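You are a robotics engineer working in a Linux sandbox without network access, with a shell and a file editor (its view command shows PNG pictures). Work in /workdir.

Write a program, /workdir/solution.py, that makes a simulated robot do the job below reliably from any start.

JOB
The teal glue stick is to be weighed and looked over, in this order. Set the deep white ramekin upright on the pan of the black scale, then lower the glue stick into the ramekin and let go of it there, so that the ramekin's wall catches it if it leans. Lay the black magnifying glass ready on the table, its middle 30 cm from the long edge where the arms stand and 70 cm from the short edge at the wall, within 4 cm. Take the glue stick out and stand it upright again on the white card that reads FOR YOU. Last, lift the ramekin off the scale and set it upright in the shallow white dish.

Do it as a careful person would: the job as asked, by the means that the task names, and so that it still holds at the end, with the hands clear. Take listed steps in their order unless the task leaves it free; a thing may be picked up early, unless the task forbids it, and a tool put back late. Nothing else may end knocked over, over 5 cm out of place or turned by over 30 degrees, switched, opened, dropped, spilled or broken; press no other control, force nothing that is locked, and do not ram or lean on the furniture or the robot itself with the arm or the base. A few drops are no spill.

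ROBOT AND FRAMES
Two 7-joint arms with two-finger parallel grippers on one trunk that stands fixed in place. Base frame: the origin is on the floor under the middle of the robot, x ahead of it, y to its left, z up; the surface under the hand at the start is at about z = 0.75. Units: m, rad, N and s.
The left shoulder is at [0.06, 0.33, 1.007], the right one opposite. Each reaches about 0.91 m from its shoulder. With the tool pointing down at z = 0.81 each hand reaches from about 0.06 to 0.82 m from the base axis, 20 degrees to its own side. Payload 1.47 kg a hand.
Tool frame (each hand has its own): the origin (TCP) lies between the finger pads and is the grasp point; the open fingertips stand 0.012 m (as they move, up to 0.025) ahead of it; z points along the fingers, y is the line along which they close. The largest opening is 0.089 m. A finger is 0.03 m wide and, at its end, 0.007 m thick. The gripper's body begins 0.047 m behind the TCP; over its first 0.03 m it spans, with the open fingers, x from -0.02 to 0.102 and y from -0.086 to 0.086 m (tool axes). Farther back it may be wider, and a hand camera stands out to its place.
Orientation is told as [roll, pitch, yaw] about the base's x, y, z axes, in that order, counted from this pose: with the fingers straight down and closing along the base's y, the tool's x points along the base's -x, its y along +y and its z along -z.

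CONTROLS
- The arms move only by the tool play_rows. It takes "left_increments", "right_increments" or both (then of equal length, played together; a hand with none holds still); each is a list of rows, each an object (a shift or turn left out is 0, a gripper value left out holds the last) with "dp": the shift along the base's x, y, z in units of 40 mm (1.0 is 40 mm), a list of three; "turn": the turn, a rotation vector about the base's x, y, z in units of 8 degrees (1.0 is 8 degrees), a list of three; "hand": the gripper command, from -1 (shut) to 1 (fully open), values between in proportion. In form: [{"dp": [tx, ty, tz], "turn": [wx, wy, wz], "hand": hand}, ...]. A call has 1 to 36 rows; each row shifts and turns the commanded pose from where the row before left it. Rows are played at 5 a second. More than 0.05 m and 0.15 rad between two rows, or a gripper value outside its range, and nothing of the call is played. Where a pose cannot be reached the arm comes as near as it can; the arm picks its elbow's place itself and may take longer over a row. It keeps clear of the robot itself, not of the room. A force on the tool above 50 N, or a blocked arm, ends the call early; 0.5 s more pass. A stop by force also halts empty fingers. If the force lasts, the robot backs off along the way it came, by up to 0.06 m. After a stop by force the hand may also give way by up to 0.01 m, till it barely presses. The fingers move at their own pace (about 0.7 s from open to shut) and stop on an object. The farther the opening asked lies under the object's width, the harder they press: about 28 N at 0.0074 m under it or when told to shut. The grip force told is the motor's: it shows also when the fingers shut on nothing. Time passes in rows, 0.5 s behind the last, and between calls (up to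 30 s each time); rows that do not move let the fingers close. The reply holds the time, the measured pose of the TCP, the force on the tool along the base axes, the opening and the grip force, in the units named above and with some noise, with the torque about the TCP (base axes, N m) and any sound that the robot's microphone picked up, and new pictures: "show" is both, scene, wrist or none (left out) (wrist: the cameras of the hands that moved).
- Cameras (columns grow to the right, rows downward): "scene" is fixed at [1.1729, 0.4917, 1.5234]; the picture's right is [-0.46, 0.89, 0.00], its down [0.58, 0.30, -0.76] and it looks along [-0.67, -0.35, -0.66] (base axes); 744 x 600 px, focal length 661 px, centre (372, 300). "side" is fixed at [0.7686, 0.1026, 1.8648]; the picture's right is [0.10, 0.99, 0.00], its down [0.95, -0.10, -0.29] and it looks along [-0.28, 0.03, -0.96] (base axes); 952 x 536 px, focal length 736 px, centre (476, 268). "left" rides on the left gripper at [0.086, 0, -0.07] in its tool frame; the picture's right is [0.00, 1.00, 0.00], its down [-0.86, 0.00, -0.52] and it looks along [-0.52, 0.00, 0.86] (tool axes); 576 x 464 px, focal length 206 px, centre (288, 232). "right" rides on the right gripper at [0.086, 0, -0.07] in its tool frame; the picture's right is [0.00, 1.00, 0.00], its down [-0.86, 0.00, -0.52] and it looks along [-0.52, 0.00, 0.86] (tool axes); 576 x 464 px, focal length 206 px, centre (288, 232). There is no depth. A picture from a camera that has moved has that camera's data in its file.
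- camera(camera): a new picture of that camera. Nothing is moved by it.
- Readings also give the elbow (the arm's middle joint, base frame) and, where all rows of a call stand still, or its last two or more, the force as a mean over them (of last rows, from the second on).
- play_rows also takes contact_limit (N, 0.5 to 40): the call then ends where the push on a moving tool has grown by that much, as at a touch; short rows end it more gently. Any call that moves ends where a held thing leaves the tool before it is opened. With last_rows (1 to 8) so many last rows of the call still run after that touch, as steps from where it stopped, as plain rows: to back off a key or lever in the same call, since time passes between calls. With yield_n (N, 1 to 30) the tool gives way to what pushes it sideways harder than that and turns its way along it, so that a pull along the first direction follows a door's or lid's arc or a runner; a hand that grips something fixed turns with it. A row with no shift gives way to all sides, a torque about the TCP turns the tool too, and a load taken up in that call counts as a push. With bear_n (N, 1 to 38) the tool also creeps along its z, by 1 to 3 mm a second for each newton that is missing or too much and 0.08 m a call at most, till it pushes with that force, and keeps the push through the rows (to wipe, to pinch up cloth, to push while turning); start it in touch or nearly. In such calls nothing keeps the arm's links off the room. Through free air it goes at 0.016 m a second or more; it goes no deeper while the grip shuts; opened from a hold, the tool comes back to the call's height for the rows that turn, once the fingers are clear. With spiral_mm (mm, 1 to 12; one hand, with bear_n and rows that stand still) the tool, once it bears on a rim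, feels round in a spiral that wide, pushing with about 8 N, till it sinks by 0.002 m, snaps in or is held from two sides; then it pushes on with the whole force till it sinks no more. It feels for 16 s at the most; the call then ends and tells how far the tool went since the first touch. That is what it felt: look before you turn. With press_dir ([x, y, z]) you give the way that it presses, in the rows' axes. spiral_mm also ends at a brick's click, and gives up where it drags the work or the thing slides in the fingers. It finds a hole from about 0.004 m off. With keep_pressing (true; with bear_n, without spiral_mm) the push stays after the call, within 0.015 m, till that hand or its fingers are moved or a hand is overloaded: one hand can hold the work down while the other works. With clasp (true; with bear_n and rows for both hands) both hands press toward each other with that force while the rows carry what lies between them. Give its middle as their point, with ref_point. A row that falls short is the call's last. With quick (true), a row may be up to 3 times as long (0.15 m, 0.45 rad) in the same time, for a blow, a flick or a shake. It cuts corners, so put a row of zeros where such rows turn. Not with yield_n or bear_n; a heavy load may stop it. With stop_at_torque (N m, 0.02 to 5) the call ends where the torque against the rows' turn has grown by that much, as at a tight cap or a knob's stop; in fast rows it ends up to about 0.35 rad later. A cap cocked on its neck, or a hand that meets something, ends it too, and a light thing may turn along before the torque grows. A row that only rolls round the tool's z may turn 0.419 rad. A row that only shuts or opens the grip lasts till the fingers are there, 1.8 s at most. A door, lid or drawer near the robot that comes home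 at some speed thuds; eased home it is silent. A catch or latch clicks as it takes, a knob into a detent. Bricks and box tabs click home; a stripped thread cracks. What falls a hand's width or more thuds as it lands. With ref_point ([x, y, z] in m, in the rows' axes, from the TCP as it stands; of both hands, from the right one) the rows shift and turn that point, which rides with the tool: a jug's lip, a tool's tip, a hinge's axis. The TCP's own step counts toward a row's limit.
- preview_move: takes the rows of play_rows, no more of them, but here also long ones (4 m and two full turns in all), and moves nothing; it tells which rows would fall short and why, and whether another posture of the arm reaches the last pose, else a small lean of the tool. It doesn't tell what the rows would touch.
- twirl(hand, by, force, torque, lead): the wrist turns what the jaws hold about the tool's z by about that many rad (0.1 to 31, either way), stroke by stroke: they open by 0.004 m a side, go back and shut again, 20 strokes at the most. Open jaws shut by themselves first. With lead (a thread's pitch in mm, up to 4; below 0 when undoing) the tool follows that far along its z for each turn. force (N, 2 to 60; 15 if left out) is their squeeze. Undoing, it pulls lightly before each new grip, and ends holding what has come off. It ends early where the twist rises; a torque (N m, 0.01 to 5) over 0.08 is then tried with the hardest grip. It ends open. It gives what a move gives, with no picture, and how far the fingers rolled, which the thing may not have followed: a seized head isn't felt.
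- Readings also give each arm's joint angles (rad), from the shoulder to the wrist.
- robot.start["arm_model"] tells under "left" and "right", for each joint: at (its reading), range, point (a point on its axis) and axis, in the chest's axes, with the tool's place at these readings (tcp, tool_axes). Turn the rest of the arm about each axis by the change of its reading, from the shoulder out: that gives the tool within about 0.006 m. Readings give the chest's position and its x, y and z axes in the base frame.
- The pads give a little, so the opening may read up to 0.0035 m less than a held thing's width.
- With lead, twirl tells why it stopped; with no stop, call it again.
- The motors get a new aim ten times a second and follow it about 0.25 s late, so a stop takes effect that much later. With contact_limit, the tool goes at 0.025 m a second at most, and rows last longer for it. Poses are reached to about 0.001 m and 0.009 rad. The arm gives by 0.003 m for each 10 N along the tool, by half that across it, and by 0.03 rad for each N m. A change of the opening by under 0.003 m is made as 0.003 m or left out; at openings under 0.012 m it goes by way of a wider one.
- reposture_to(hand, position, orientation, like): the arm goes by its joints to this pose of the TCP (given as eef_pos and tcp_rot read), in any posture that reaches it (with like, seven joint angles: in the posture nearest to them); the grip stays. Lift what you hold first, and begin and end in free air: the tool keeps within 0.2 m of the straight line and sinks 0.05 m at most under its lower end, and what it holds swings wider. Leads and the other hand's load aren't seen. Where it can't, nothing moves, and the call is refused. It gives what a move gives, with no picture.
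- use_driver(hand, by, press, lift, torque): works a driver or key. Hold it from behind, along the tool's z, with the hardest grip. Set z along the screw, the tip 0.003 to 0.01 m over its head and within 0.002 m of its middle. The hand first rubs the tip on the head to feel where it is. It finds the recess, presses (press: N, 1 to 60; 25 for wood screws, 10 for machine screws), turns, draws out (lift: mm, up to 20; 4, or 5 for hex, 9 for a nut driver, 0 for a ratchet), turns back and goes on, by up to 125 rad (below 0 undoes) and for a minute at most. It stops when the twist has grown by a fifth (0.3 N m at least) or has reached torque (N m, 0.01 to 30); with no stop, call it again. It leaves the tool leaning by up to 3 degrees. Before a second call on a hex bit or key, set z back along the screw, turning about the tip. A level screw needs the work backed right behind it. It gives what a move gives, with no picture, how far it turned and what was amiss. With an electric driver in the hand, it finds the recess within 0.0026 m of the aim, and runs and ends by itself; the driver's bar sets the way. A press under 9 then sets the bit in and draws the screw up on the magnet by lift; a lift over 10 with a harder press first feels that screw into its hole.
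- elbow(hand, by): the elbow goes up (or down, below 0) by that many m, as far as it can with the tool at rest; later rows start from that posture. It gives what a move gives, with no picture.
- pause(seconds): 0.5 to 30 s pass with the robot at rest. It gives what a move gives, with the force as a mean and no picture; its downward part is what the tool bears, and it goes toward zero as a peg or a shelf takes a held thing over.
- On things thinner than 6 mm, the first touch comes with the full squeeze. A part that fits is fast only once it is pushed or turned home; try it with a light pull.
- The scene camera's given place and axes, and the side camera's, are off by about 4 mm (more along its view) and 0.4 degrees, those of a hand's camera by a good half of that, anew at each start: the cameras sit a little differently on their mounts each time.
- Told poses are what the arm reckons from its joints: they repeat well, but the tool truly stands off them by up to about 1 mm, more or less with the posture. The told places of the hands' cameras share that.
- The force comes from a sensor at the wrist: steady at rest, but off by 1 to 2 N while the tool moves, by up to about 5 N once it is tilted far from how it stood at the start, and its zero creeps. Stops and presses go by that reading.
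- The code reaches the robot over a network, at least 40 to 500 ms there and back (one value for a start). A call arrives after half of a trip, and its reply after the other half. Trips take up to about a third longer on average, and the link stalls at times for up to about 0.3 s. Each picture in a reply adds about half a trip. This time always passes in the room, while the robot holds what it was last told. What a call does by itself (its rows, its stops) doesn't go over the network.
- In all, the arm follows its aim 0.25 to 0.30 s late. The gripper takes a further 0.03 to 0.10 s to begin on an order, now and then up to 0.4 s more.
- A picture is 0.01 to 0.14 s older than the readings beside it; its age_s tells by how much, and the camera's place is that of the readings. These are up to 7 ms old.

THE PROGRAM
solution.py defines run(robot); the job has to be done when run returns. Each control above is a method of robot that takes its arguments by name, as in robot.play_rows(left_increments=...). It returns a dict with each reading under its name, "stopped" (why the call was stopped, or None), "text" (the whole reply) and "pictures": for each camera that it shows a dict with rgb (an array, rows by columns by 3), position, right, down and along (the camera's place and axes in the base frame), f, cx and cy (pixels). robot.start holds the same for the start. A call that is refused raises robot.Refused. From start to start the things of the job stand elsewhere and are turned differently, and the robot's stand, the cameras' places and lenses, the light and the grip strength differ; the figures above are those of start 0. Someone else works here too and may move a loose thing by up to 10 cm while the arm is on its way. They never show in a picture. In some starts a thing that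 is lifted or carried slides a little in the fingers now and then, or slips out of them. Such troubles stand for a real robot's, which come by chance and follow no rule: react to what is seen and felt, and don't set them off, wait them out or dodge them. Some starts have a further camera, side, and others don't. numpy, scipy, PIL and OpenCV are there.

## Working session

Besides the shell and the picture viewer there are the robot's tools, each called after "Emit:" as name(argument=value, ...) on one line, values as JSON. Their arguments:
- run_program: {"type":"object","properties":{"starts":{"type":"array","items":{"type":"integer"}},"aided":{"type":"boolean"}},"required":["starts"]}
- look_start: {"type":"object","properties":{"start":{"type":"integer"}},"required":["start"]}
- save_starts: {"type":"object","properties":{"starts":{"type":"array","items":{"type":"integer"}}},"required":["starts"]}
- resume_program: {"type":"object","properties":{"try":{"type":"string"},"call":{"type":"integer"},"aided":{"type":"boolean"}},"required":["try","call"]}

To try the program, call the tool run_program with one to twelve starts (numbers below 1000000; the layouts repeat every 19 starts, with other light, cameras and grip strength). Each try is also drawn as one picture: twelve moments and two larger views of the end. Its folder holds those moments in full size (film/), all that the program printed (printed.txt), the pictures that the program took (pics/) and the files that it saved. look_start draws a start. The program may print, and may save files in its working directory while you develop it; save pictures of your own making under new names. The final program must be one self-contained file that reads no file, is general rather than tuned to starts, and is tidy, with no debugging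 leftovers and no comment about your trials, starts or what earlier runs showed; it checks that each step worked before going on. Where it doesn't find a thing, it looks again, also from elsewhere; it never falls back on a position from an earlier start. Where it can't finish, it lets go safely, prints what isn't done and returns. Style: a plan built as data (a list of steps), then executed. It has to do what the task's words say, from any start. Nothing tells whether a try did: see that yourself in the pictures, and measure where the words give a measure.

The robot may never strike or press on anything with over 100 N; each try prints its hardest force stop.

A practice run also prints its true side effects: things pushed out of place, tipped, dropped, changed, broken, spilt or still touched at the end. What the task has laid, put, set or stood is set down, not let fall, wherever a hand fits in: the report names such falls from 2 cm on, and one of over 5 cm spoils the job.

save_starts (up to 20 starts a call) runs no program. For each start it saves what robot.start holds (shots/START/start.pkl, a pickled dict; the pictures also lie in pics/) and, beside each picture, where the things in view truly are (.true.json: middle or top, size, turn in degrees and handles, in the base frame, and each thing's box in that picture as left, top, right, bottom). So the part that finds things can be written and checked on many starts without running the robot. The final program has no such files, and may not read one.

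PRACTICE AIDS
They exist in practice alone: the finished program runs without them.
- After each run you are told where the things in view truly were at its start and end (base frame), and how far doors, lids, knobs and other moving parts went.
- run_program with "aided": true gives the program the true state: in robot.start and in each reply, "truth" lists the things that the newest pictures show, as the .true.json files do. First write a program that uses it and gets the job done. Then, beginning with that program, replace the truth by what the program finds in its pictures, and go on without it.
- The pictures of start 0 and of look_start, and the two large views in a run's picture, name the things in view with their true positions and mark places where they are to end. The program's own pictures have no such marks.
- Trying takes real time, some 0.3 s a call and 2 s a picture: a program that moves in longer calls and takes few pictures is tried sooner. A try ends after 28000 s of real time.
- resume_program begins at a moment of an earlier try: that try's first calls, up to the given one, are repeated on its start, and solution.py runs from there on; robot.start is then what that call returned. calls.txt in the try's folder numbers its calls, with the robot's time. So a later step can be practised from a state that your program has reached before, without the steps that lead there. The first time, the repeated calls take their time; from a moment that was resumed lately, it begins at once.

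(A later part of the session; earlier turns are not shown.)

```bash
cd /workdir; ls; ls dev; wc -l dev/prog.py; cat solution.py; ls runs | tail -20
```

```text
dev
pics
runs
shots
solution.py
start0
__pycache__
aided1.py
col.py
data.py
draw.py
e1.py
e2.py
e3.py
e4.py
e5.py
e6.py
e7.py
ed.py
fing.py
geo.py
hand.pkl
harness.py
lib.py
lib2.py
list.py
list2.py
m_hand.png
m_scene_0.png
m_scene_12.png
m_scene_18.png
m_scene_6.png
m_side_0.png
m_side_12.png
m_side_18.png
m_side_6.png
mkhand.py
mont.py
o1.out
o1.py
o2.py
o3.py
o4.py
o5.py
o6.py
o7.py
percept.py
prog.py
prog_v1.py
prog_v2.py
rp.py
t.png
t1.py
t2.png
t2.py
t3.py
t4.pkl
t4.py
t4b.py
tr.sh
v1.py
1041 dev/prog.py
import sys; sys.path.insert(0,'/workdir/dev')
import harness
T={6:[(4,0.3,0.6,-1.5)],7:[(5,0.8,0,0)],14:[(2,0.5,0.7,0.0)],16:[(4,0.6,0.7,2.0)],18:[(1,0.8,0,0),(3,1.0,0.7,0.5)]}
def run(robot):
    s=harness.startno()
    harness.run(robot,harness.misplace if s==10 else harness.dropper(T),noside=s!=6)
010_start2
010_start3
010_start4
010_start6
010_start7
011_start12
011_start2
011_start3
011_start9
012_start109
012_start110
012_start111
012_start112
012_start113
013_start10
013_start14
013_start16
013_start18
013_start6
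013_start7
```

```bash
cd /workdir; sed -n 1,520p dev/prog.py
```

```text
"""Weigh the glue stick in the ramekin, lay the magnifying glass ready, and put stick and ramekin away.

PLAN lists the steps. Each one moves a thing to a spot on another; the things are found by fitting
their outlines to the pictures. Poses are 4 x 4 matrices in the base frame. A thing's origin is the
middle of its underside. A hand's origin is its TCP, with x towards its camera and z towards its wrist.
"""
import copy
from contextlib import suppress
from dataclasses import dataclass, replace

import cv2
import numpy as np
from numpy.linalg import inv, norm
from scipy.spatial.transform import Rotation


# ---------------------------------------------------------------- the plan

@dataclass(frozen=True)
class Step:
    text: str
    thing: str
    target: str
    spot: tuple  # where the thing's origin belongs, in the target's frame
    within: float  # how far from there it may end
    lean: float = 0.15  # and how far it may lean
    lying: bool = False  # on its side, with its top towards the robot
    needs: "Step" = None  # an earlier step that still has to hold


ON_SCALE = Step("set the ramekin on the pan of the scale", "ramekin", "scale", (0.018, 0, 0.018), 0.02)
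PLAN = [
    ON_SCALE,
    Step("lower the glue stick into the ramekin", "glue stick", "ramekin", (0, 0, 0.008), 0.035, lean=1.3, needs=ON_SCALE),
    Step("lay the magnifying glass ready", "magnifying glass", "table corner", (0.30, -0.70, 0), 0.02),
    Step("stand the glue stick on the card", "glue stick", "card", (0, 0, 0.002), 0.02),
    Step("set the ramekin in the dish", "ramekin", "dish", (0, 0, 0.016), 0.006),
]

TABLE_Z = 0.75
ATTEMPTS = 16  # for one step
HOVER = 0.08  # height over a grasp from which the hand closes in
CLEARANCE = 0.035  # under whatever travels
UNFIT = 50.0  # cost from which a move is ruled out

HANDS = ("left", "right")
SHOULDERS = {"left": np.array([0.06, 0.33, 1.007]), "right": np.array([0.06, -0.33, 1.007])}


class Mishap(Exception):
    """Something went otherwise than meant; the step is taken up again from what is seen."""


class Impasse(Exception):
    """The job cannot be carried on."""


# ---------------------------------------------------------------- geometry

X, Y, UP = np.eye(3)


def wrap(angle):
    return (angle + np.pi) % (2 * np.pi) - np.pi


def ramp(value, low, high):
    return np.clip((value - low) / (high - low), 0, 1)


def heading(angle):
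    return np.multiply.outer(np.cos(angle), X) + np.multiply.outer(np.sin(angle), Y)


def angles(count):
    return np.arange(count) * 2 * np.pi / count


def pose(position=(0, 0, 0), turn=(0, 0, 0)):
    """Poses from positions and rotation vectors."""
    position, turn = np.broadcast_arrays(position, turn)
    poses = np.tile(np.eye(4), position.shape[:-1] + (1, 1))
    poses[..., :3, :3] = Rotation.from_rotvec(np.array(turn, float).reshape(-1, 3)).as_matrix().reshape(turn.shape + (3,))
    poses[..., :3, 3] = position
    return poses


def turned(axis, angle):
    return pose(turn=np.multiply.outer(angle, axis))


def raised(poses, height):
    return pose(np.multiply.outer(height, UP)) @ poses


def combine(*factors):
    """All products of one pose from each factor."""
    poses = np.eye(4)[None]
    for factor in factors:
        poses = (poses[:, None] @ factor).reshape(-1, 4, 4)
    return poses


def place(poses):
    return poses[..., :3, 3]


def lean(poses):
    return np.arccos(np.clip(poses[..., 2, 2], -1, 1))


def yaw(poses):
    return np.arctan2(poses[..., 1, 0] - poses[..., 0, 1], poses[..., 0, 0] + poses[..., 1, 1])


def apply(poses, points):
    return points @ np.swapaxes(poses[..., :3, :3], -1, -2) + place(poses)[..., None, :]


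def turn_between(first, second):
    return Rotation.from_matrix(second[..., :3, :3] @ inv(first)[..., :3, :3]).as_rotvec()


def gap(first, second):
    """How far apart two poses are, counting the turn by a lever of a few centimetres."""
    return norm(place(first) - place(second)) + 0.04 * norm(turn_between(first, second))


def lattice(xs, ys, zs):
    return np.stack(np.meshgrid(xs, ys, zs), -1).reshape(-1, 3).astype(float)


def block(*spans):
    """Points throughout a box."""
    return lattice(*[np.linspace(low, high, 2 + int((high - low) / 0.025)) for low, high in spans])


def drum(radius, low, high, count=16):
    """Points on both rims of an upright cylinder."""
    return np.vstack([radius * heading(angles(count)) + z * UP for z in (low, high)])


# ---------------------------------------------------------------- the robot's own shape

RESTS = {"left": pose((0.36, 0.45, 1.05), 2.2 * UP), "right": pose((0.36, -0.42, 1.05), -2.15 * UP)}
LOOKOUTS = [("left", pose((0.50, 0.55, 1.02))), ("left", pose((0.52, 0.20, 1.02), -2.2 * UP)),
            ("right", pose((0.52, -0.20, 1.02), 2.2 * UP)), ("right", pose((0.52, -0.50, 1.02))),
            ("left", pose((0.60, 0.10, 1.00))), ("right", pose((0.60, -0.10, 1.00)))]
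CAMERA_MOUNT = block((0.025, 0.105), (-0.025, 0.025), (0.047, 0.13))
WRIST = drum(0.062, 0.092, 0.3) - 0.01 * X
JOINT = 0.1 * np.vstack([drum(1, 0, 0, 8), drum(0.7, -0.7, 0.7, 6), UP, -UP])


def finger_length(opening):
    """How far the fingertips stand ahead of the TCP; the fingers swing on parallel links."""
    return np.sqrt(0.055 ** 2 - (opening / 2 - 0.009) ** 2) - 0.030


def gripper_parts(opening):
    half, tip = opening / 2, -finger_length(opening)
    pad = block((-0.0155, 0.0155), (half, half + 0.008), (tip, tip + 0.04))
    link = np.vstack([block((-0.017, 0.017), (half + 0.002, half + 0.022), (tip + 0.033, tip + 0.06)),
                      block((-0.02, 0.02), (0.02, half + 0.042), (tip + 0.06, 0.092))])
    return [block((-0.04, 0.028), (-0.06, 0.06), (0.047, 0.092)), pad, link, pad * (1, -1, 1), link * (1, -1, 1)]


def hand_points(*openings):
    """Points all over a hand, set lower by the room that they need: little at the fingertips, more behind."""
    points = np.vstack([CAMERA_MOUNT, WRIST, *[part for opening in openings for part in gripper_parts(opening)]])
    points = np.unique(points, axis=0)
    return points - np.outer(0.003 + 0.008 * ramp(points[:, 2], 0, 0.04), UP)


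def azimuth(hand, position):
    away = position - SHOULDERS[hand]
    return np.arctan2(away[..., 1], away[..., 0])


def posture(hand, tools):
    """Hand poses as six numbers that can be blended: the place, the wrist's roll and the lean."""
    roll = wrap(yaw(tools) - azimuth(hand, place(tools)))
    swing = turn_between(np.eye(4), turned(UP, -yaw(tools)) @ tools)
    return np.concatenate([place(tools), roll[..., None], swing[..., :2]], -1)


def tool_at(hand, postures):
    places = postures[..., :3]
    return pose(places) @ turned(UP, postures[..., 3] + azimuth(hand, places)) @ pose(turn=postures[..., 4:] @ (X, Y))


def strain(hand, tools):
    """Cost of hand poses for the arm: stretching, rolling the wrist towards its stop, and leaning."""
    axis = tools[..., :3, 2]
    wrist = place(tools) + 0.247 * axis - SHOULDERS[hand]
    stretch = np.hypot((wrist * axis).sum(-1), norm(np.cross(wrist, axis), axis=-1) - 0.076)
    roll = abs(posture(hand, tools)[..., 3])
    return (3 * stretch + 2 * ramp(stretch, 0.6, 0.64) + 2 * ramp(roll, 1.8, 2.6) + 2 * lean(tools) + 4 * lean(tools) ** 2
            + UNFIT * ((stretch > 0.64) | (roll > 2.7) | (lean(tools) > 1.0)))


# ---------------------------------------------------------------- pictures

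WOOD, WHITE, PALE, BLACK, GREY, TEAL = range(6)  # PALE is white that may stand before white


def disc(radius):
    return cv2.getStructuringElement(cv2.MORPH_ELLIPSE, (2 * round(radius) + 1,) * 2)


def sample(image, pixels, how=cv2.INTER_LINEAR):
    return cv2.remap(image, pixels.astype(np.float32), None, how)


class View:
    """A picture sorted into kinds of colour, with its camera and the pixels that nothing known hides."""

    def __init__(self, camera, picture, shift=0.0):
        self.doubt = 0.007 if camera in HANDS else 0.013  # of a bearing, in radians
        self.eye = np.asarray(picture["position"], float) + shift
        self.focal = picture["f"]
        lens = np.array([[self.focal, 0, picture["cx"] - 0.5], [0, self.focal, picture["cy"] - 0.5], [0, 0, 1]])
        self.matrix = lens @ np.array([picture["right"], picture["down"], picture["along"]], float)
        red, green, blue = cv2.split(cv2.GaussianBlur(picture["rgb"].astype(np.float32), (0, 0), 0.7))
        warm = (red - blue) / (red + blue + 12)
        table = warm >= min(0.45, np.percentile(warm, 95))
        level = np.median(red[table]) + 1
        light = (red + green + blue) / 3 / level
        teal = ramp((green - red) / (green + red + 12), 0.06, 0.16)
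        grey = ramp(warm, 0.38, 0.2) * (1 - teal)
        wood = ramp(warm, 0.33, 0.45) * ramp((green - blue) / (green + blue + 12), 0.12, 0.22)
        white = grey * ramp(light, 0.3, 0.5)
        black = np.maximum(grey * ramp(light, 0.95, 0.6), ramp(red / level, 0.6, 0.4) * ramp(warm, 0.6, 0.45) * (1 - teal))
        self.kinds = np.stack([wood, white, white, black, grey, teal])
        self.colour = cv2.merge([light, (red - blue) / level, 1.5 * (green - red) / level])
        self.bare = (wood > 0.5) & (warm > 0.75 * np.median(warm[table]))
        self.clear = np.ones(red.shape, np.uint8)

    def project(self, points):
        ray = (points - self.eye) @ self.matrix.T
        return ray[..., :2] / np.maximum(ray[..., 2:], 1e-3)

    def cover(self, parts):
        """The pixels that these convex parts take up."""
        mask = np.zeros_like(self.clear)
        for part in parts:
            ahead = part[(part - self.eye) @ self.matrix[2] > 0.004]
            if len(ahead) > 2:
                cv2.fillConvexPoly(mask, cv2.convexHull(np.round(self.project(ahead)).astype(np.int32)), 1)
        return cv2.dilate(mask, disc(1))

    def behind(self, parts):
        view = copy.copy(self)
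        view.clear = self.clear & (1 - self.cover(parts))
        return view


# ---------------------------------------------------------------- the things

def edges(kind, near, outward, far=None, far_outward=None, facing=None, inset=0.004):
    """Outline points, one to a row. Where `facing` looks away from the camera, `far` is the outline."""
    columns = [near, outward, near if far is None else far, outward if far_outward is None else far_outward,
               outward if facing is None else facing]
    rows = np.hstack([*np.broadcast_arrays(*columns), np.tile([inset, kind], (len(near), 1))])
    return rows.astype(np.float32)


def cone_edges(kind, foot, rim, count, centre=0.0, side=1, inset=0.004):
    """Outline of a round wall from (radius, height) at its foot to that at its rim; side -1 is its inside."""
    out, slope = heading(angles(count)), (rim[0] - foot[0]) / (rim[1] - foot[1])
    near, far = (radius * out + (centre, 0, z) for radius, z in (foot, rim))
    return edges(kind, near, side * out, far, facing=side * (out - slope * UP), inset=inset)


def slab_edges(kind, length, width, low, high, corner):
    rows = []
    for angle, (reach, span) in zip(angles(4), 2 * [(length, width), (width, length)]):
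        line = heading(angle) * reach / 2 + np.outer(np.linspace(-1, 1, 10), heading(angle + np.pi / 2)) * (span / 2 - corner)
        rows.append(edges(kind, line + low * UP, heading(angle), line + high * UP))
    return np.vstack(rows)


def ramekin_edges():
    out = heading(angles(24))
    return np.vstack([cone_edges(WHITE, (0.0427, 0.001), (0.045, 0.0457), 48, inset=0.003),
                      edges(WHITE, 0.0406 * out + 0.0457 * UP, -out, inset=0.002)])


def glue_stick_edges():
    """The outline as seen from the side of +x."""
    arc, top = heading(np.linspace(-0.9, 0.9, 7)), 0.0965 * UP
    rows = [edges(PALE, 0.0119 * arc, arc - UP, -0.0119 * arc, -arc - UP, UP, inset=0.003),
            edges(TEAL, top - 0.0111 * arc, UP - arc, top + 0.0111 * arc, UP + arc, UP),
            edges(TEAL, 0.0597 * UP + 0.0119 * arc, -UP, inset=0.006)]
    for side in (1, -1):
        rows += [edges(PALE, lattice(0, side * 0.0125, np.linspace(0.005, 0.053, 8)), side * Y, inset=0.003),
                 edges(TEAL, lattice(0, side * 0.0119, np.linspace(0.064, 0.09, 7)), side * Y)]
    return np.vstack(rows)


def magnifier_edges():
    """The lens lies towards +x."""
    xs = np.linspace(-0.082, 0.004, 10)
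    half = np.interp(xs, (-0.095, -0.08, -0.06, -0.015), (0.006, 0.0132, 0.0132, 0.0085))
    return np.vstack([cone_edges(BLACK, (0.0418, 0.006), (0.0418, 0.0115), 20, 0.053, inset=0.0025),
                      cone_edges(BLACK, (0.0361, 0.009), (0.0361, 0.0115), 12, 0.053, side=-1, inset=0.0025),
                      edges(BLACK, lattice(-0.0945, (-0.003, 0, 0.003), 0.009), -X),
                      *[edges(BLACK, np.outer(xs, X) + np.outer(half, side) + 0.009 * UP, side) for side in (Y, -Y)]])


def corner_edges():
    """The long edge runs from the corner along -y, the short one at the wall along +x."""
    long, short = lattice(0, np.linspace(-0.03, -0.45, 24), 0), lattice(np.linspace(0.03, 0.25, 24), 0, 0)
    return np.vstack([edges(WOOD, long, -X, inset=0.01), edges(WOOD, short, Y, inset=0.01)])


def finger_edges(opening):
    half, tip = opening / 2, 0.001 - finger_length(opening)
    finger = np.vstack([edges(BLACK, lattice(-0.0134, half, tip + np.linspace(0.003, 0.035, 8)), -Y),
                        edges(BLACK, lattice(np.linspace(-0.012, 0.01, 6), half, tip), -Y),
                        edges(BLACK, lattice(0.0156, half + 0.0068, tip + np.linspace(0.003, 0.015, 6)), Y),
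                        edges(BLACK, lattice(0.0156, half + np.linspace(0.002, 0.005, 5), tip), X - UP)])
    return np.vstack([finger, finger * np.float32(5 * [1, -1, 1] + [1, 1])])


def ring(radius, wall, *heights):
    return list(apply(turned(UP, angles(16)), lattice((radius - wall, radius), (-0.2 * radius, 0.2 * radius), heights)))


@dataclass(frozen=True)
class Shape:
    outline: np.ndarray
    marks: tuple = ()  # kinds of colour at these points; the first has to be in sight
    parts: tuple = ()  # convex pieces
    rests: tuple = (np.eye(4)[None],)  # groups of ways to lie on a level surface, the usual ones first
    round: bool = False
    rim: tuple = ()  # convex pieces
    grips: np.ndarray = None  # hand poses in the thing's frame
    opening: float = 0.0  # of the fingers, to reach round it
    width: float = 0.0  # of the fingers, shut on it
    steadiness: float = 0.04  # evidence that it takes to believe that it has tilted


HALF_TURN = np.linspace(-np.pi / 2, np.pi / 2, 30, endpoint=False)
EITHER_WAY = turned(UP, angles(2))
PITCHES = turned(Y, np.array([0, 0.25, -0.25, 0.5, -0.5, 0.8, -0.8]))
CROSSWISE = combine(pose(lattice(0, 0, (0.012, 0.03, 0.05, 0.07, 0.085))), turned(Y, np.array([1.2, -1.2, 1.57, -1.57])))
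TOPPLED = np.array([pose(0.0125 * np.sin(angle) * UP, angle * Y) for angle in (0.6, 1.0, 1.35, np.pi / 2, 1.8)])
TARE_KEY = drum(0.012, 0, 0.024) + (-0.086, -0.055, 0)

# In the order in which they can lie on each other.
SHAPES = {
    "table corner": Shape(corner_edges()),
    "scale": Shape(slab_edges(GREY, 0.22, 0.17, 0.015, 0.017, 0.02),
                   [(GREY, (x, y, 0.018)) for x in (-0.09, 0.09) for y in (-0.065, 0.065)],
                   [block((-0.11, 0.11), (-0.085, 0.085), (0, 0.018)), TARE_KEY], [turned(UP, HALF_TURN)]),
    "card": Shape(slab_edges(WHITE, 0.127, 0.076, 0.001, 0.002, 0.004), [(WHITE, (0.045, 0, 0)), (WHITE, (-0.045, 0, 0))],
                  [block((-0.064, 0.064), (-0.038, 0.038), (0, 0.002))], [turned(UP, HALF_TURN)]),
    "dish": Shape(cone_edges(WHITE, (0.0545, 0.022), (0.055, 0.0235), 40),
                  [(WHITE, (0.035, 0, 0.015)), (WHITE, (-0.035, 0, 0.015))],
                  [drum(0.047, 0, 0.016), *ring(0.055, 0.008, 0, 0.024)], round=True, rim=ring(0.055, 0.002, 0.023)),
    "ramekin": Shape(ramekin_edges(), [(WHITE, (0, 0, 0.04)), (WHITE, (0, 0, 0.02))],
                     [drum(0.04, 0, 0.008), *ring(0.045, 0.005, 0, 0.046)], round=True, rim=ring(0.045, 0.005, 0.046),
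                     opening=0.034, width=0.008,
                     grips=combine(turned(UP, angles(24)), pose((0, 0.039, 0.043), -0.06 * X), EITHER_WAY, PITCHES[:5])),
    "magnifying glass": Shape(magnifier_edges(), [(BLACK, (x, 0, 0.009)) for x in (0, -0.03, -0.07)],
                              [block((-0.095, 0.012), (-0.013, 0.013), (0, 0.018)), drum(0.042, 0, 0.012) + 0.053 * X],
                              [turned(UP, angles(60))], opening=0.046, width=0.02,
                              grips=combine(pose((-0.013, 0, 0.009)), EITHER_WAY, PITCHES[:5], pose(0.017 * UP))),
    "glue stick": Shape(glue_stick_edges(), [(TEAL, (0, 0, 0.078)), (WHITE, (0, 0, 0.012))], [drum(0.0125, 0, 0.097, 8)],
                        [np.eye(4)[None], combine(turned(UP, angles(24)), TOPPLED)],
                        round=True, opening=0.046, width=0.025, steadiness=0.1,
                        grips=combine(turned(UP, angles(24)), np.vstack([pose(0.078 * UP) @ PITCHES, CROSSWISE]))),
}
NAMES = list(SHAPES)


# ---------------------------------------------------------------- fitting outlines

CHANCE = 0.3  # an outline point's match that speaks neither for nor against a pose
SLIDING = np.array([0.008, 0.008, 0, 0, 0, 0.06])  # spreads of shift and turn
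ANY_WAY = np.array([0.006, 0.006, 0.008, 0.15, 0.15, 0.06])
SAGGING = np.array([0.003, 0.002, 0.006, 0, 0, 0])  # these two in the axes of the hand that holds the thing
PIVOTING = np.array([0.002, 0.0012, 0.0025, 0.03, 0.09, 0.02])


def match(shape, view, poses, reach):
    """For each pose, how well each outline point lies on an edge of its colour, and whether it is in sight."""
    frames, away = poses[:, :3, :3], place(poses) - view.eye
    eye = np.einsum("ni,nij->nj", -away, frames)
    if shape.round:
        spin = turned(UP, np.arctan2(eye[:, 1], eye[:, 0]))[:, :3, :3]
        frames, eye = frames @ spin, np.einsum("ni,nij->nj", eye, spin)
    near, near_out, far, far_out, facing, inset, kind = np.split(shape.outline, [3, 6, 9, 12, 15, 16], 1)
    front = (eye @ facing.T > (near * facing).sum(1))[..., None]
    lens = np.swapaxes(view.matrix @ frames, 1, 2).astype(np.float32)
    ray = np.where(front, near, far) @ lens + (away @ view.matrix.T).astype(np.float32)[:, None]
    push = np.where(front, near_out, far_out) @ lens
    depth = np.maximum(ray[..., 2:], 1e-3)
    pixel = ray[..., :2] / depth
    out = (push[..., :2] - pixel * push[..., 2:]) / depth
    least = 1.3 / (norm(out, axis=-1, keepdims=True) + 1e-6)
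    outer = pixel + out * np.maximum(reach, least)
    inner = pixel - out * np.maximum(np.minimum(reach, inset), least)
    contrast = ((sample(view.colour, outer) - sample(view.colour, inner)) ** 2).sum(-1)
    good = np.maximum(contrast / (contrast + 0.06), 0.45 * (kind[:, 0] == PALE))
    for each in np.unique(kind):
        these = kind[:, 0] == each
        good[:, these] *= sample(view.kinds[int(each)], (pixel - out * inset)[:, these])
    return good, sample(view.clear, outer, cv2.INTER_NEAREST) * sample(view.clear, inner, cv2.INTER_NEAREST)


def score(shape, view, poses, reach):
    good, seen = match(shape, view, poses, reach)
    return ((good - CHANCE) * seen).mean(1)


@dataclass(frozen=True)
class Fit:
    pose: np.ndarray
    quality: float  # of the outline that is in sight; each of its colours has to show
    seen: float  # share of the outline that is in sight
    doubt: float  # of the place, in metres

    @property
    def evidence(self):
        return self.seen * (self.quality - 0.42)

    @property
    def fair(self):
        return self.quality > 0.5 and self.seen > 0.25


def refine(shape, view, guess, spread, frame=None):
    """The best fit near a guess, shifted and turned in the frame's axes (cross-entropy search)."""
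    frame = pose(place(guess)) if frame is None else frame
    inner, free = inv(frame) @ guess, np.diag(spread)[spread > 0]
    if shape.round:
        free[:, 3:] -= np.outer(free[:, 3:] @ inner[:3, 2], inner[:3, 2])

    def varied(tries):
        return frame @ pose(*np.split(tries @ free, 2, -1)) @ inner

    random, mean, root = np.random.default_rng(0), np.zeros(len(free)), np.eye(len(free))
    for reach in np.geomspace(0.005, 0.0007, 5 + 2 * len(free)):
        tries = np.vstack([mean, mean + random.standard_normal((40 * len(free), len(free))) @ root.T])
        value = score(shape, view, varied(tries), float(reach)) - 0.002 * (tries ** 2).sum(1)
        best = tries[np.argsort(-value)[:len(tries) // 8]]
        root = np.linalg.cholesky(0.7 * (best - mean).T @ (best - mean) / len(best) + 0.1 * root @ root.T)
        mean = best.mean(0)
    found = varied(mean)
    (good,), (seen,) = match(shape, view, found[None], 0.002)
    good, kinds = good[seen > 0], shape.outline[seen > 0, -1]
    quality = min([good.sum() / max(len(good), 1)] + [good[kinds == kind].mean() + 0.35 for kind in set(kinds)])
    return Fit(found, quality, seen.mean(), view.doubt * norm(place(found) - view.eye))


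def fit_free(shape, view, guess):
    """The best fit of a thing at rest. It may tilt and rise, where a near picture clearly calls for that."""
    fit = refine(shape, view, guess, SLIDING)
    if shape.grips is None or fit.doubt > 0.0026 or fit.quality < 0.3:
        return fit
    loose = refine(shape, view, fit.pose, ANY_WAY)
    better = loose.quality > fit.quality + 0.04 + shape.steadiness and loose.evidence > fit.evidence + 0.06
    return loose if better and gap(loose.pose, fit.pose) > 0.011 else fit


def fit_held(shape, view, guess, tool):
    """The best fit of a thing in the fingers, where it may have sagged, or pivoted between the pads."""
    pads = tool @ pose(-0.015 * UP)
    sagged = refine(shape, view, guess, SAGGING, pads)
    pivoted = [refine(shape, view, pads @ pitch @ inv(pads) @ guess, PIVOTING, pads) for pitch in PITCHES[:5]]
    return max([sagged, *pivoted], key=lambda fit: fit.evidence + shape.steadiness * (fit is sagged))


def scan(shape, view, places, rests):
    """The best few distinct poses among all the places, each tried with every way to lie."""
    poses = []
    for rest in rests:
        alive = places
        for index, (kind, point) in enumerate(shape.marks):
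            pixel = np.round(view.project(alive + apply(rest, np.array([point])))).astype(int)
            column, row = np.clip(pixel, 0, np.subtract(view.clear.shape[::-1], 1)).T
            seen = (pixel[:, 0] == column) & (pixel[:, 1] == row) & (view.clear[row, column] > 0)
            alive = alive[np.where(seen, view.kinds[kind, row, column] > 0.4, index > 0)]
        poses.append(np.tile(rest, (len(alive), 1, 1)))
        poses[-1][:, :3, 3] += alive
    poses, best = np.vstack(poses), []
    for stride in (5, 1) if len(poses) else ():
        rough = replace(shape, outline=shape.outline[::stride])
        value = np.hstack([score(rough, view, poses[i:i + 8000], 0.005) for i in range(0, len(poses), 8000)])
        poses = poses[np.argsort(-value)[:1500]]
    while len(poses) and len(best) < 4:
        best.append(poses[0])
        poses = poses[norm(place(poses) - place(poses[0]), axis=1) + 0.08 * abs(lean(poses) - lean(poses[0])) > 0.03]
    return best


# ---------------------------------------------------------------- what is known of the table

CELL = 0.005
GRID = np.stack(np.meshgrid(np.arange(0.2, 1.0, CELL), np.arange(-0.75, 1.05, CELL)), -1)
LEVELS = TABLE_Z + np.arange(0.0, 0.13, 0.01)


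def cells(points):
    return np.clip(np.round((points[..., :2] - GRID[0, 0]) / CELL), 0, np.subtract(GRID.shape[1::-1], 1)).astype(np.int32)


def at_height(heights):
    return np.dstack([GRID, np.broadcast_to(heights, GRID.shape[:2])])


def intrusion(heights, margin, poses, points):
    """How deep the points, at each pose, dip into a map of heights that is widened by the margin."""
    points = apply(poses, points)
    column, row = np.moveaxis(cells(points), -1, 0)
    return (cv2.dilate(heights, disc(margin / CELL))[row, column] - points[..., 2]).max(-1)


class Scene:
```

```bash
cd /workdir; sed -n 520,1100p dev/prog.py
```

```text
class Scene:
    """Where the named things are, and how high anything else may stand."""

    def __init__(self):
        self.known = {}
        self.clutter = np.full(GRID.shape[:2], LEVELS[-1], np.float32)

    def __getitem__(self, name):
        return self.known[name].pose

    def suppose(self, name, where):
        self.known[name] = Fit(where, 0.0, 0.0, np.inf)

    def sighted(self, name):
        return name in self.known and np.isfinite(self.known[name].doubt)

    def parts(self, names):
        return [apply(self[name], part) for name in names if name in self.known for part in SHAPES[name].parts]

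    def heights(self, names):
        heights = np.full_like(self.clutter, TABLE_Z)
        for part in sorted(self.parts(names), key=lambda part: part[:, 2].max()):
            cv2.fillConvexPoly(heights, cv2.convexHull(cells(part)), max(TABLE_Z, part[:, 2].max()))
        return heights

    def heights_without(self, *names):
        return self.heights([name for name in NAMES if name not in names])

    def from_edge(self, points):
        """How far points lie behind the table's long edge."""
        if "table corner" not in self.known:
            return np.full(points.shape[:-1], np.inf)
        return apply(inv(self["table corner"]), points)[..., 0]

    def carve(self, view, names=()):
        """Nothing else stands between the camera and the bare table, or one of the named things."""
        unsure = disc(1.5 * view.doubt * view.focal)
        free = view.bare | cv2.dilate(view.cover(self.parts(names)), unsure)
        free = cv2.erode(cv2.morphologyEx(free, cv2.MORPH_CLOSE, disc(1)) & view.clear, unsure)
        for level in LEVELS[:-1]:
            seen_through = sample(free, view.project(at_height(level + 0.002)), cv2.INTER_NEAREST) > 0
            self.clutter[seen_through] = np.minimum(self.clutter[seen_through], level)
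        self.clutter[self.from_edge(at_height(TABLE_Z)) < 0.03] = TABLE_Z

    def unhidden(self, name, view):
        """The view without what may lie on the thing, and without the rims of bowls, which would pass for its outline."""
        rank = NAMES.index(name)
        rims = [apply(self[other], part) for other in NAMES[:rank] if other in self.known for part in SHAPES[other].rim]
        return view.behind(self.parts(NAMES[rank + 1:]) + rims)

    def accept(self, name, fit):
        """Note a fit, unless it only bears out a more exact one."""
        old = self.known.get(name)
        if not (old and old.doubt < 0.6 * fit.doubt and gap(old.pose, fit.pose) < 3 * fit.doubt + 0.003):
            self.known[name] = fit

    def confirm(self, name, view):
        """Whether this view plainly shows the thing about where it was."""
        fit = fit_free(SHAPES[name], self.unhidden(name, view), self[name])
        if fit.fair and fit.quality > 0.6:
            self.accept(name, fit)
        return fit.fair and fit.quality > 0.6

    def search_corner(self, views):
        """Whether a near view shows both edges of the corner from which a table top best covers all the wood."""
        places, votes = at_height(TABLE_Z), 0
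        for view in views:
            pixels = view.project(places)
            votes += (sample(view.kinds[WOOD], pixels) - 0.2) * sample(view.clear, pixels, cv2.INTER_NEAREST)
        covered = votes[:, ::-1].cumsum(1)[:, ::-1].cumsum(0)
        guess = pose(places[np.unravel_index(covered.argmax(), covered.shape)])
        fits = [refine(SHAPES["table corner"], view, guess, SLIDING * 1.5) for view in views]
        fits = [fit for fit in fits if fit.quality > 0.6 and fit.seen > 0.75 and fit.doubt < 0.008]
        if fits:
            self.known["table corner"] = max(fits, key=lambda fit: fit.evidence / fit.doubt)
        return bool(fits)

    def search(self, name, views, radius=np.inf):
        """Whether the views together show the thing, within the radius of where it was."""
        if name == "table corner":
            return self.search_corner(views)
        shape, views = SHAPES[name], [self.unhidden(name, view) for view in views]
        places = at_height(self.heights(NAMES[:NAMES.index(name)] if shape.grips is not None else [])).reshape(-1, 3)
        if name in self.known:
            places = places[norm(places[:, :2] - place(self[name])[:2], axis=1) < radius]
        guesses = [(self[name], 0.1)] if self.sighted(name) else []
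        most, best, tried = 0.15, None, 0
        for rank, rests in enumerate(shape.rests):
            for view in views if most < 0.8 else ():
                for guess in scan(shape, view, places, rests):
                    fit = fit_free(shape, view, guess)
                    if fit.fair and all(gap(fit.pose, other) > 0.015 for other, _ in guesses):
                        guesses.append((fit.pose, -0.1 * rank))
            for guess, favour in guesses[tried:]:
                fits = [fit_free(shape, view, guess) for view in views]
                evidence = favour + sum(max(fit.evidence, -0.15) for fit in fits)
                fair = [fit for fit in fits if fit.fair]
                if fair and evidence > most:
                    most, best = evidence, max(fair, key=lambda fit: fit.evidence / fit.doubt)
            tried = len(guesses)
        if best:
            self.accept(name, best)
        return best is not None

    def spot(self, step):
        return apply(self[step.target], np.array([step.spot]))[0]

    def holds(self, step):
        off = place(self[step.thing]) - self.spot(step)
        return norm(off[:2]) < step.within and abs(off[2]) < 0.02 and lean(self[step.thing]) < step.lean


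# ---------------------------------------------------------------- choosing grips and ways

@dataclass
class Load:
    hand: str
    thing: str
    grip: np.ndarray  # the hand's pose in the thing's frame


def crowding(scene, tools, points, *ignored):
    """Cost of poses that bring the points near other things, or into them."""
    heights = scene.heights_without(*ignored)
    return (2 * UNFIT * ramp(intrusion(heights, 0.006, tools, points), 0.006, 0.016)
            + sum(ramp(intrusion(heights, margin, tools, points), 0.002, 0.012) for margin in (0.012, 0.02, 0.035))
            + sum(2 * ramp(intrusion(scene.clutter, margin, tools, points), 0.005, 0.03) for margin in (0, 0.015)))


def grasps(scene, hand, thing, now):
    """The best few ways to take hold of a thing, as costs and grips."""
    shape = SHAPES[thing]
    points, tools = hand_points(shape.opening, shape.width), scene[thing] @ shape.grips
    rise = np.maximum(0, intrusion(scene.heights_without(thing), 0.005, tools, points))
    tools = raised(tools, rise)
    cost = (strain(hand, raised(tools, HOVER)) + crowding(scene, tools, points, thing) + 60 * rise + UNFIT * (rise > 0.026)
            + 0.25 * abs(posture(hand, tools)[:, 3] - now[3]))
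    best = np.argsort(cost)[:np.clip((cost < UNFIT).sum(), 1, 120)]
    return cost[best], inv(scene[thing]) @ tools[best]


def landings(scene, hand, step, grips, rolls):
    """The ways to turn a thing on its spot, as poses of the thing, and their costs for each grip."""
    shape = SHAPES[step.thing]
    body = np.vstack(shape.parts)
    if step.lying:
        on_side = pose((-body[:, 2].max() / 2, 0, shape.width / 2), np.pi / 2 * Y)
        goals = pose(scene.spot(step)) @ turned(UP, np.pi + np.linspace(-0.8, 0.8, 7)) @ on_side
    else:
        goals = pose(scene.spot(step)) @ turned(UP, angles(24))
    tools = (goals @ grips[:, None]).reshape(-1, 4, 4)
    cost = strain(hand, raised(tools, HOVER)) + crowding(scene, tools, hand_points(shape.opening, shape.width), step.thing)
    cost += 0.25 * abs(posture(hand, tools)[:, 3] - np.repeat(rolls, len(goals)))
    return cost.reshape(len(grips), -1) + crowding(scene, goals, body, step.thing, step.target), goals


def stopovers(scene, thing):
    """Steps that put the thing on a free spot of the table, near the middle so that both arms reach it."""
    spots = lattice(np.arange(0.1, 0.25, 0.02), np.arange(-1.3, -0.3, 0.02), 0)
    places = apply(scene["table corner"], spots)
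    taken = np.maximum(scene.heights_without(thing), scene.clutter - 0.01)
    crowded = intrusion(taken, 0.075, pose(places), np.zeros((1, 3))) > 0.001
    order = np.argsort(norm(places[:, :2], axis=1) + 0.5 * abs(places[:, 1]) + crowded)[:32:8]
    ways = (False, True) if len(SHAPES[thing].rests) > 1 else (False,)
    return [Step(f"put the {thing} down", thing, "table corner", tuple(spots[i]), 0.08, np.pi, lying)
            for lying in ways for i in order]


def route(scene, hand, start, end, points, ignored, cruise):
    """Postures from above `start` to above `end` that keep the points clear, going round what is tall."""
    heights = np.maximum(scene.heights_without(*ignored), scene.clutter)
    share, span = np.linspace(0, 1, 31)[:, None], end[:3] - start[:3]
    bows = np.array([0, 0.15, -0.15, 0.3, -0.3, 0.45, -0.45]) if ignored else np.zeros(1)
    options = []
    for bow in bows:
        way = start + share * (end - start)
        way[:, :3] += bow * np.sin(np.pi * share) * np.cross(UP, span)
        run = np.r_[0, np.cumsum(norm(np.diff(way[:, :2], axis=0), axis=1))]
        need = way[:, 2] + intrusion(heights, 0.02, tool_at(hand, way), points) + CLEARANCE
        if cruise:
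            need = np.maximum.reduce([need, way[:, 2], np.minimum(cruise, way[:, 2] + np.minimum(run, run[::-1]))])
        need[[0, -1]] = np.maximum(need[[0, -1]], (start[2], end[2]))
        way[:, 2] = (need - abs(run - run[:, None])).max(1)
        cost = way[:, 2].mean() + 0.1 * run[-1] + 0.1 * ramp(scene.from_edge(way[:, :3]), 0.06, 0).mean()
        options.append((cost + (strain(hand, tool_at(hand, way)) > UNFIT).mean(), bow, way))
    return min(options, key=lambda option: option[0])[2]


# ---------------------------------------------------------------- the robot's moves and looks

class Body:
    """The arms and the cameras."""

    def __init__(self, robot):
        self.robot, self.reading = robot, robot.start
        self.cameras = list(robot.start["pictures"])
        self.shifts = {hand: self.camera_shift(hand, robot.start["pictures"][hand]) for hand in HANDS}

    def camera_shift(self, hand, picture):
        """How far a hand's camera sits off its told place, judged by where it sees the fingers."""
        tool = self.tool(hand)
        fit = refine(Shape(finger_edges(self.opening(hand))), View(hand, picture), tool, np.array([3, 3, 3, 0, 0, 0]) / 1000)
        return -place(inv(tool) @ fit.pose)

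    def tool(self, hand):
        turn = Rotation.from_euler("xyz", self.reading[hand + "_tcp_rot"]).as_rotvec()
        return pose(self.reading[hand + "_eef_pos"], turn) @ turned(UP, np.pi)

    def posture(self, hand):
        """The hand's posture, with the roll counted the way round that the last joint has taken."""
        now = posture(hand, self.tool(hand))
        joint = self.reading[hand + "_joint angles"][6] * (1 if hand == "left" else -1)
        now[3] = joint + wrap(now[3] - joint)
        return now

    def opening(self, hand):
        return self.reading[hand + "_gripper_width"]

    def view(self, camera, picture=None):
        picture = picture or self.robot.camera(camera=camera)["pictures"][camera]
        parts = []
        for hand in HANDS:
            tool, elbow = self.tool(hand), np.array(self.reading[hand + "_elbow"])
            gripper = gripper_parts(self.opening(hand))
            if hand == camera:  # only the faces towards the camera: what is held lies before the rest
                parts += [apply(tool, part[part[:, 0] > 0]) for part in gripper]
            else:
                parts += [apply(tool, part) for part in (*gripper, CAMERA_MOUNT, WRIST)]
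                parts += [np.vstack([JOINT + elbow, JOINT + end]) for end in (apply(tool, 0.27 * UP), SHOULDERS[hand])]
        shift = self.tool(camera)[:3, :3] @ self.shifts[camera] if camera in HANDS else 0.0
        return View(camera, picture, shift).behind(parts)

    def settle(self, seconds=0.5):
        self.reading = self.robot.pause(seconds=seconds)

    def rows(self, hand, way, pace, turn_pace):
        """Even rows from where the hand is, through the postures of the way."""
        way = np.vstack([self.posture(hand), way])
        tools = tool_at(hand, way)
        turns = np.maximum(norm(turn_between(tools[:-1], tools[1:]), axis=1), norm(np.diff(way[:, 3:], axis=0), axis=1))
        clock = np.r_[0, np.cumsum(np.maximum(norm(np.diff(way[:, :3], axis=0), axis=1) / pace, turns / turn_pace) + 1e-9)]
        ticks = np.linspace(0, clock[-1], 1 + int(np.ceil(clock[-1])))
        tools = tool_at(hand, np.transpose([np.interp(ticks, clock, column) for column in way.T]))
        return [{"dp": (shift / 0.04).tolist(), "turn": (turn / np.radians(8)).tolist()}
                for shift, turn in zip(np.diff(place(tools), axis=0), turn_between(tools[:-1], tools[1:]))]

    def play(self, hand, rows, **options):
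        """Whether all the rows were played."""
        for first in range(0, len(rows), 36):
            self.reading = self.robot.play_rows(**{hand + "_increments": rows[first:first + 36]}, **options)
            if self.reading["stopped"]:
                return False
        return True

    def move(self, hand, way, pace):
        return self.play(hand, self.rows(hand, way, pace, min(0.11, 4 * pace)))

    def feel(self, hand, tool, force):
        """Creep towards a pose; whether something was touched on the way."""
        return not self.play(hand, self.rows(hand, posture(hand, tool), 0.004, 0.02), contact_limit=force)

    def fingers(self, hand, opening):
        self.play(hand, [{"hand": 2 * opening / 0.089 - 1}])

    def reaches(self, hand, tools):
        rows = self.rows(hand, posture(hand, np.array(tools)), 0.1, 0.5)
        return "fall short" not in self.robot.preview_move(**{hand + "_increments": rows[:36]})["text"]


# ---------------------------------------------------------------- doing the steps

class Worker:
    def __init__(self, robot):
        self.body, self.scene, self.load = Body(robot), Scene(), None
        self.troubles = (Mishap, Impasse, robot.Refused)

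    def glance(self, *cameras):
        """New views from these cameras."""
        self.body.settle()
        self.mind_load()
        views = [self.body.view(camera) for camera in cameras]
        for view in views:
            self.scene.carve(view.behind(self.scene.parts([self.load.thing] if self.load else [])))
        return views

    def survey(self):
        """Find everything and map what else is on the table."""
        body, scene = self.body, self.scene
        views = [body.view(camera, picture) for camera, picture in body.robot.start["pictures"].items()]
        for hand, post in [("right", RESTS["right"]), LOOKOUTS[0]]:
            self.check_way(body.move(hand, posture(hand, post), 0.035))
        views += self.glance(*body.cameras)
        for name in NAMES:
            if not scene.search(name, views):
                self.hunt(name)
        for view in views:
            scene.carve(view, NAMES)

    def find(self, name, view=None):
        """Bring a thing's pose up to date: from the given view, else from all cameras, else from elsewhere."""
        if name == "table corner" or view and self.scene.confirm(name, view):
            return
        views = self.glance(*self.body.cameras)
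        if not (self.scene.search(name, views, 0.15) or self.scene.search(name, views)):
            self.hunt(name)

    def hunt(self, name):
        """Take the free hands to one lookout after another, until the thing shows."""
        views = []
        for hand, post in LOOKOUTS:
            if not self.load or self.load.hand != hand:
                self.make_room(hand)
                self.travel(hand, post)
                views += self.glance(hand)
                self.rest(hand)
                if self.scene.search(name, views + self.glance(*self.body.cameras)):
                    return
        raise Impasse(f"the {name} is nowhere to be seen")

    def mind_load(self):
        """Keep track of what is held, and notice when it is gone."""
        if self.load:
            hand, thing = self.load.hand, self.load.thing
            self.scene.suppose(thing, self.body.tool(hand) @ inv(self.load.grip))
            if self.body.opening(hand) < 0.5 * SHAPES[thing].width:
                self.load = None
                self.body.settle(1.5)
                self.withdraw(hand)
                raise Mishap(f"The {thing} slipped out of the fingers.")

    def check_way(self, completed):
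        if not completed:
            why = self.body.reading["stopped"]
            self.body.settle(1.0)
            self.mind_load()
            raise Mishap(f"A move was stopped: {why}")
        self.mind_load()

    def travel(self, hand, tool):
        """Move an empty hand to a pose, or a loaded one to above it."""
        body, start, end = self.body, self.body.posture(hand), posture(hand, tool)
        points = hand_points(body.opening(hand))
        if self.load and self.load.hand == hand:
            points = np.vstack([points, apply(inv(self.load.grip), np.vstack(SHAPES[self.load.thing].parts))])
            way, pace = route(self.scene, hand, start, end, points, [self.load.thing], None), 0.018
        else:
            way, pace = np.vstack([route(self.scene, hand, start, end, points, [], TABLE_Z + 0.18), end]), 0.035
        if way[0, 2] > start[2] + 0.002:
            self.check_way(body.move(hand, way[0], 0.6 * pace))
        self.check_way(body.move(hand, way[1:], pace))

    def withdraw(self, hand):
        self.body.move(hand, posture(hand, raised(self.body.tool(hand), HOVER)), 0.015)

    def rest(self, hand):
        if gap(self.body.tool(hand), RESTS[hand]) > 0.02:
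            self.travel(hand, RESTS[hand])

    def make_room(self, hand):
        """Send the other hand to its rest, unless it holds something."""
        if not self.load:
            self.rest(HANDS[1 - HANDS.index(hand)])

    def choose_grasp(self, step):
        """The cheapest hand and grip that can both take the thing and set it down, or None."""
        options = []
        for hand in HANDS:
            cost, grips = grasps(self.scene, hand, step.thing, self.body.posture(hand))
            rolls = posture(hand, self.scene[step.thing] @ grips)[:, 3]
            more, goals = landings(self.scene, hand, step, grips, rolls)
            options += [(cost[i] + row.min(), hand, grips[i], goals[row.argmin()]) for i, row in enumerate(more)]
        for cost, hand, grip, goal in sorted(options, key=lambda option: option[0])[:10]:
            if cost < UNFIT:
                self.make_room(hand)
                start, end = self.scene[step.thing] @ grip, goal @ grip
                if self.body.reaches(hand, [raised(start, HOVER), start, raised(start, HOVER), raised(end, HOVER), end]):
                    return hand, grip
        return None

    def choose_landing(self, step):
        """The cheapest pose for the load on the step's spot, or None."""
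        hand, grip = self.load.hand, self.load.grip
        (cost,), goals = landings(self.scene, hand, step, grip[None], self.body.posture(hand)[3])
        for i in np.argsort(cost)[:6]:
            if cost[i] < UNFIT and self.body.reaches(hand, [raised(goals[i] @ grip, CLEARANCE), goals[i] @ grip]):
                return goals[i]
        return None

    def first_workable(self, choose, step):
        """The step itself, or else a stopover, with what `choose` has chosen for it."""
        for errand in [step, *stopovers(self.scene, step.thing)]:
            choice = choose(errand)
            if choice is not None:
                return errand, choice
        raise Impasse(f"there is no safe way to move the {step.thing}")

    def pick_up(self, step):
        body, scene, thing, shape = self.body, self.scene, step.thing, SHAPES[step.thing]
        if not scene.sighted(thing):
            self.find(thing)
        _, (hand, grip) = self.first_workable(self.choose_grasp, step)
        self.travel(hand, raised(scene[thing] @ grip, HOVER))
        body.fingers(hand, shape.opening)
        for height, allowed in ((HOVER, 0.015), (0.05, 0.008), (0.0, 0.008)):
            stop = raised(scene[thing] @ grip, height)
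            if height and height < HOVER:
                self.check_way(body.move(hand, posture(hand, stop), 0.012))
            elif not height and body.feel(hand, stop, 4):
                self.withdraw(hand)
                raise Mishap(f"The hand met something on its way down to the {thing}.")
            self.find(thing, *self.glance(hand))
            if gap(body.tool(hand), raised(scene[thing] @ grip, height)) > allowed:
                if not height:
                    self.withdraw(hand)
                raise Mishap(f"The {thing} is not where it was last seen.")
        body.fingers(hand, 0.0)
        if abs(body.opening(hand) - shape.width) > 0.0045:
            body.fingers(hand, shape.opening)
            self.withdraw(hand)
            raise Mishap(f"The fingers did not close on the {thing} as they should.")
        self.load = Load(hand, thing, inv(scene[thing]) @ body.tool(hand))

    def inspect(self, step):
        """See how the load sits in the fingers, and where its target is."""
        view, = self.glance(self.load.hand)
        tool = self.body.tool(self.load.hand)
        fit = fit_held(SHAPES[step.thing], self.scene.unhidden(step.thing, view), self.scene[step.thing], tool)
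        if fit.quality > 0.35:
            self.load.grip = inv(fit.pose) @ tool
            self.mind_load()
        self.find(step.target, view)

    def lower(self, aim):
        """Feel down past a hand pose, until a firmer push takes the load no further."""
        hand = self.load.hand
        for force in (2, 4, 4, 4):
            before = self.body.tool(hand)
            touched = self.body.feel(hand, raised(aim, -0.04), force)
            self.mind_load()
            if touched and force > 2 and gap(before, self.body.tool(hand)) < 0.005:
                return
        raise Mishap(f"The {self.load.thing} found nothing to stand on.")

    def set_down(self, step):
        body, scene, load = self.body, self.scene, self.load
        step, goal = self.first_workable(self.choose_landing, step)
        aim = goal @ load.grip
        self.travel(load.hand, aim)
        self.inspect(step)
        goal = self.choose_landing(step)
        if goal is None or gap(aim, goal @ load.grip) > 0.025:
            raise Mishap(f"The {step.thing} has slid in the fingers, or its spot has shifted.")
        aim = goal @ load.grip
        self.check_way(body.move(load.hand, posture(load.hand, raised(aim, place(body.tool(load.hand) - aim)[2])), 0.008))
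        self.lower(aim)
        if place(body.tool(load.hand) - aim)[2] > 0.01:
            raise Mishap(f"The {step.thing} touched something before it was down.")
        self.let_go()
        scene.suppose(step.thing, goal)
        view, = self.glance(load.hand)
        self.find(step.thing, view)
        self.find(step.target, view)

    def let_go(self):
        hand, shape, self.load = self.load.hand, SHAPES[self.load.thing], None
        self.body.fingers(hand, shape.opening)
        self.withdraw(hand)

    def put_aside(self):
        if self.load:
            self.set_down(stopovers(self.scene, self.load.thing)[0])

    def perform(self, step, once_done=False):
        """Carry out a step until it is seen to hold. One that was done before is first only looked over."""
        for _ in range(ATTEMPTS):
            try:
                if once_done and not self.load:
                    self.find(step.thing)
                    self.find(step.target)
                    if self.scene.holds(step):
                        return
                if step.needs and not self.scene.holds(step.needs):
                    self.put_aside()
                    self.perform(step.needs, once_done=True)
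                if not self.load:
                    self.pick_up(step)
                self.set_down(step)
                if self.scene.holds(step):
                    return
            except Mishap as mishap:
                print(mishap)
        raise Impasse("too many attempts")

    def stand_back(self):
        """Put down what is held, on a free spot if it can be, and take both hands away."""
        with suppress(*self.troubles):
            self.put_aside()
        if self.load:
            tool = self.body.tool(self.load.hand)
            self.body.feel(self.load.hand, raised(tool, TABLE_Z - place(tool)[2]), 2)
            self.let_go()
        for hand in HANDS:
            with suppress(*self.troubles):
                self.rest(hand)


def run(robot):
    worker, to_do = Worker(robot), list(PLAN)
    try:
        worker.survey()
        while to_do:
            worker.perform(to_do[0])
            print("Done:", to_do.pop(0).text)
        worker.stand_back()
        to_do = [step for i, step in enumerate(PLAN) if all(later.thing != step.thing for later in PLAN[i + 1:])]
        while to_do:
            worker.perform(to_do[0], once_done=True)
            to_do.pop(0)
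        print("The job is done.")
    except worker.troubles as reason:
        print(f"Stopping ({reason}). Not done:", "; ".join(step.text for step in to_do))
    worker.stand_back()
```

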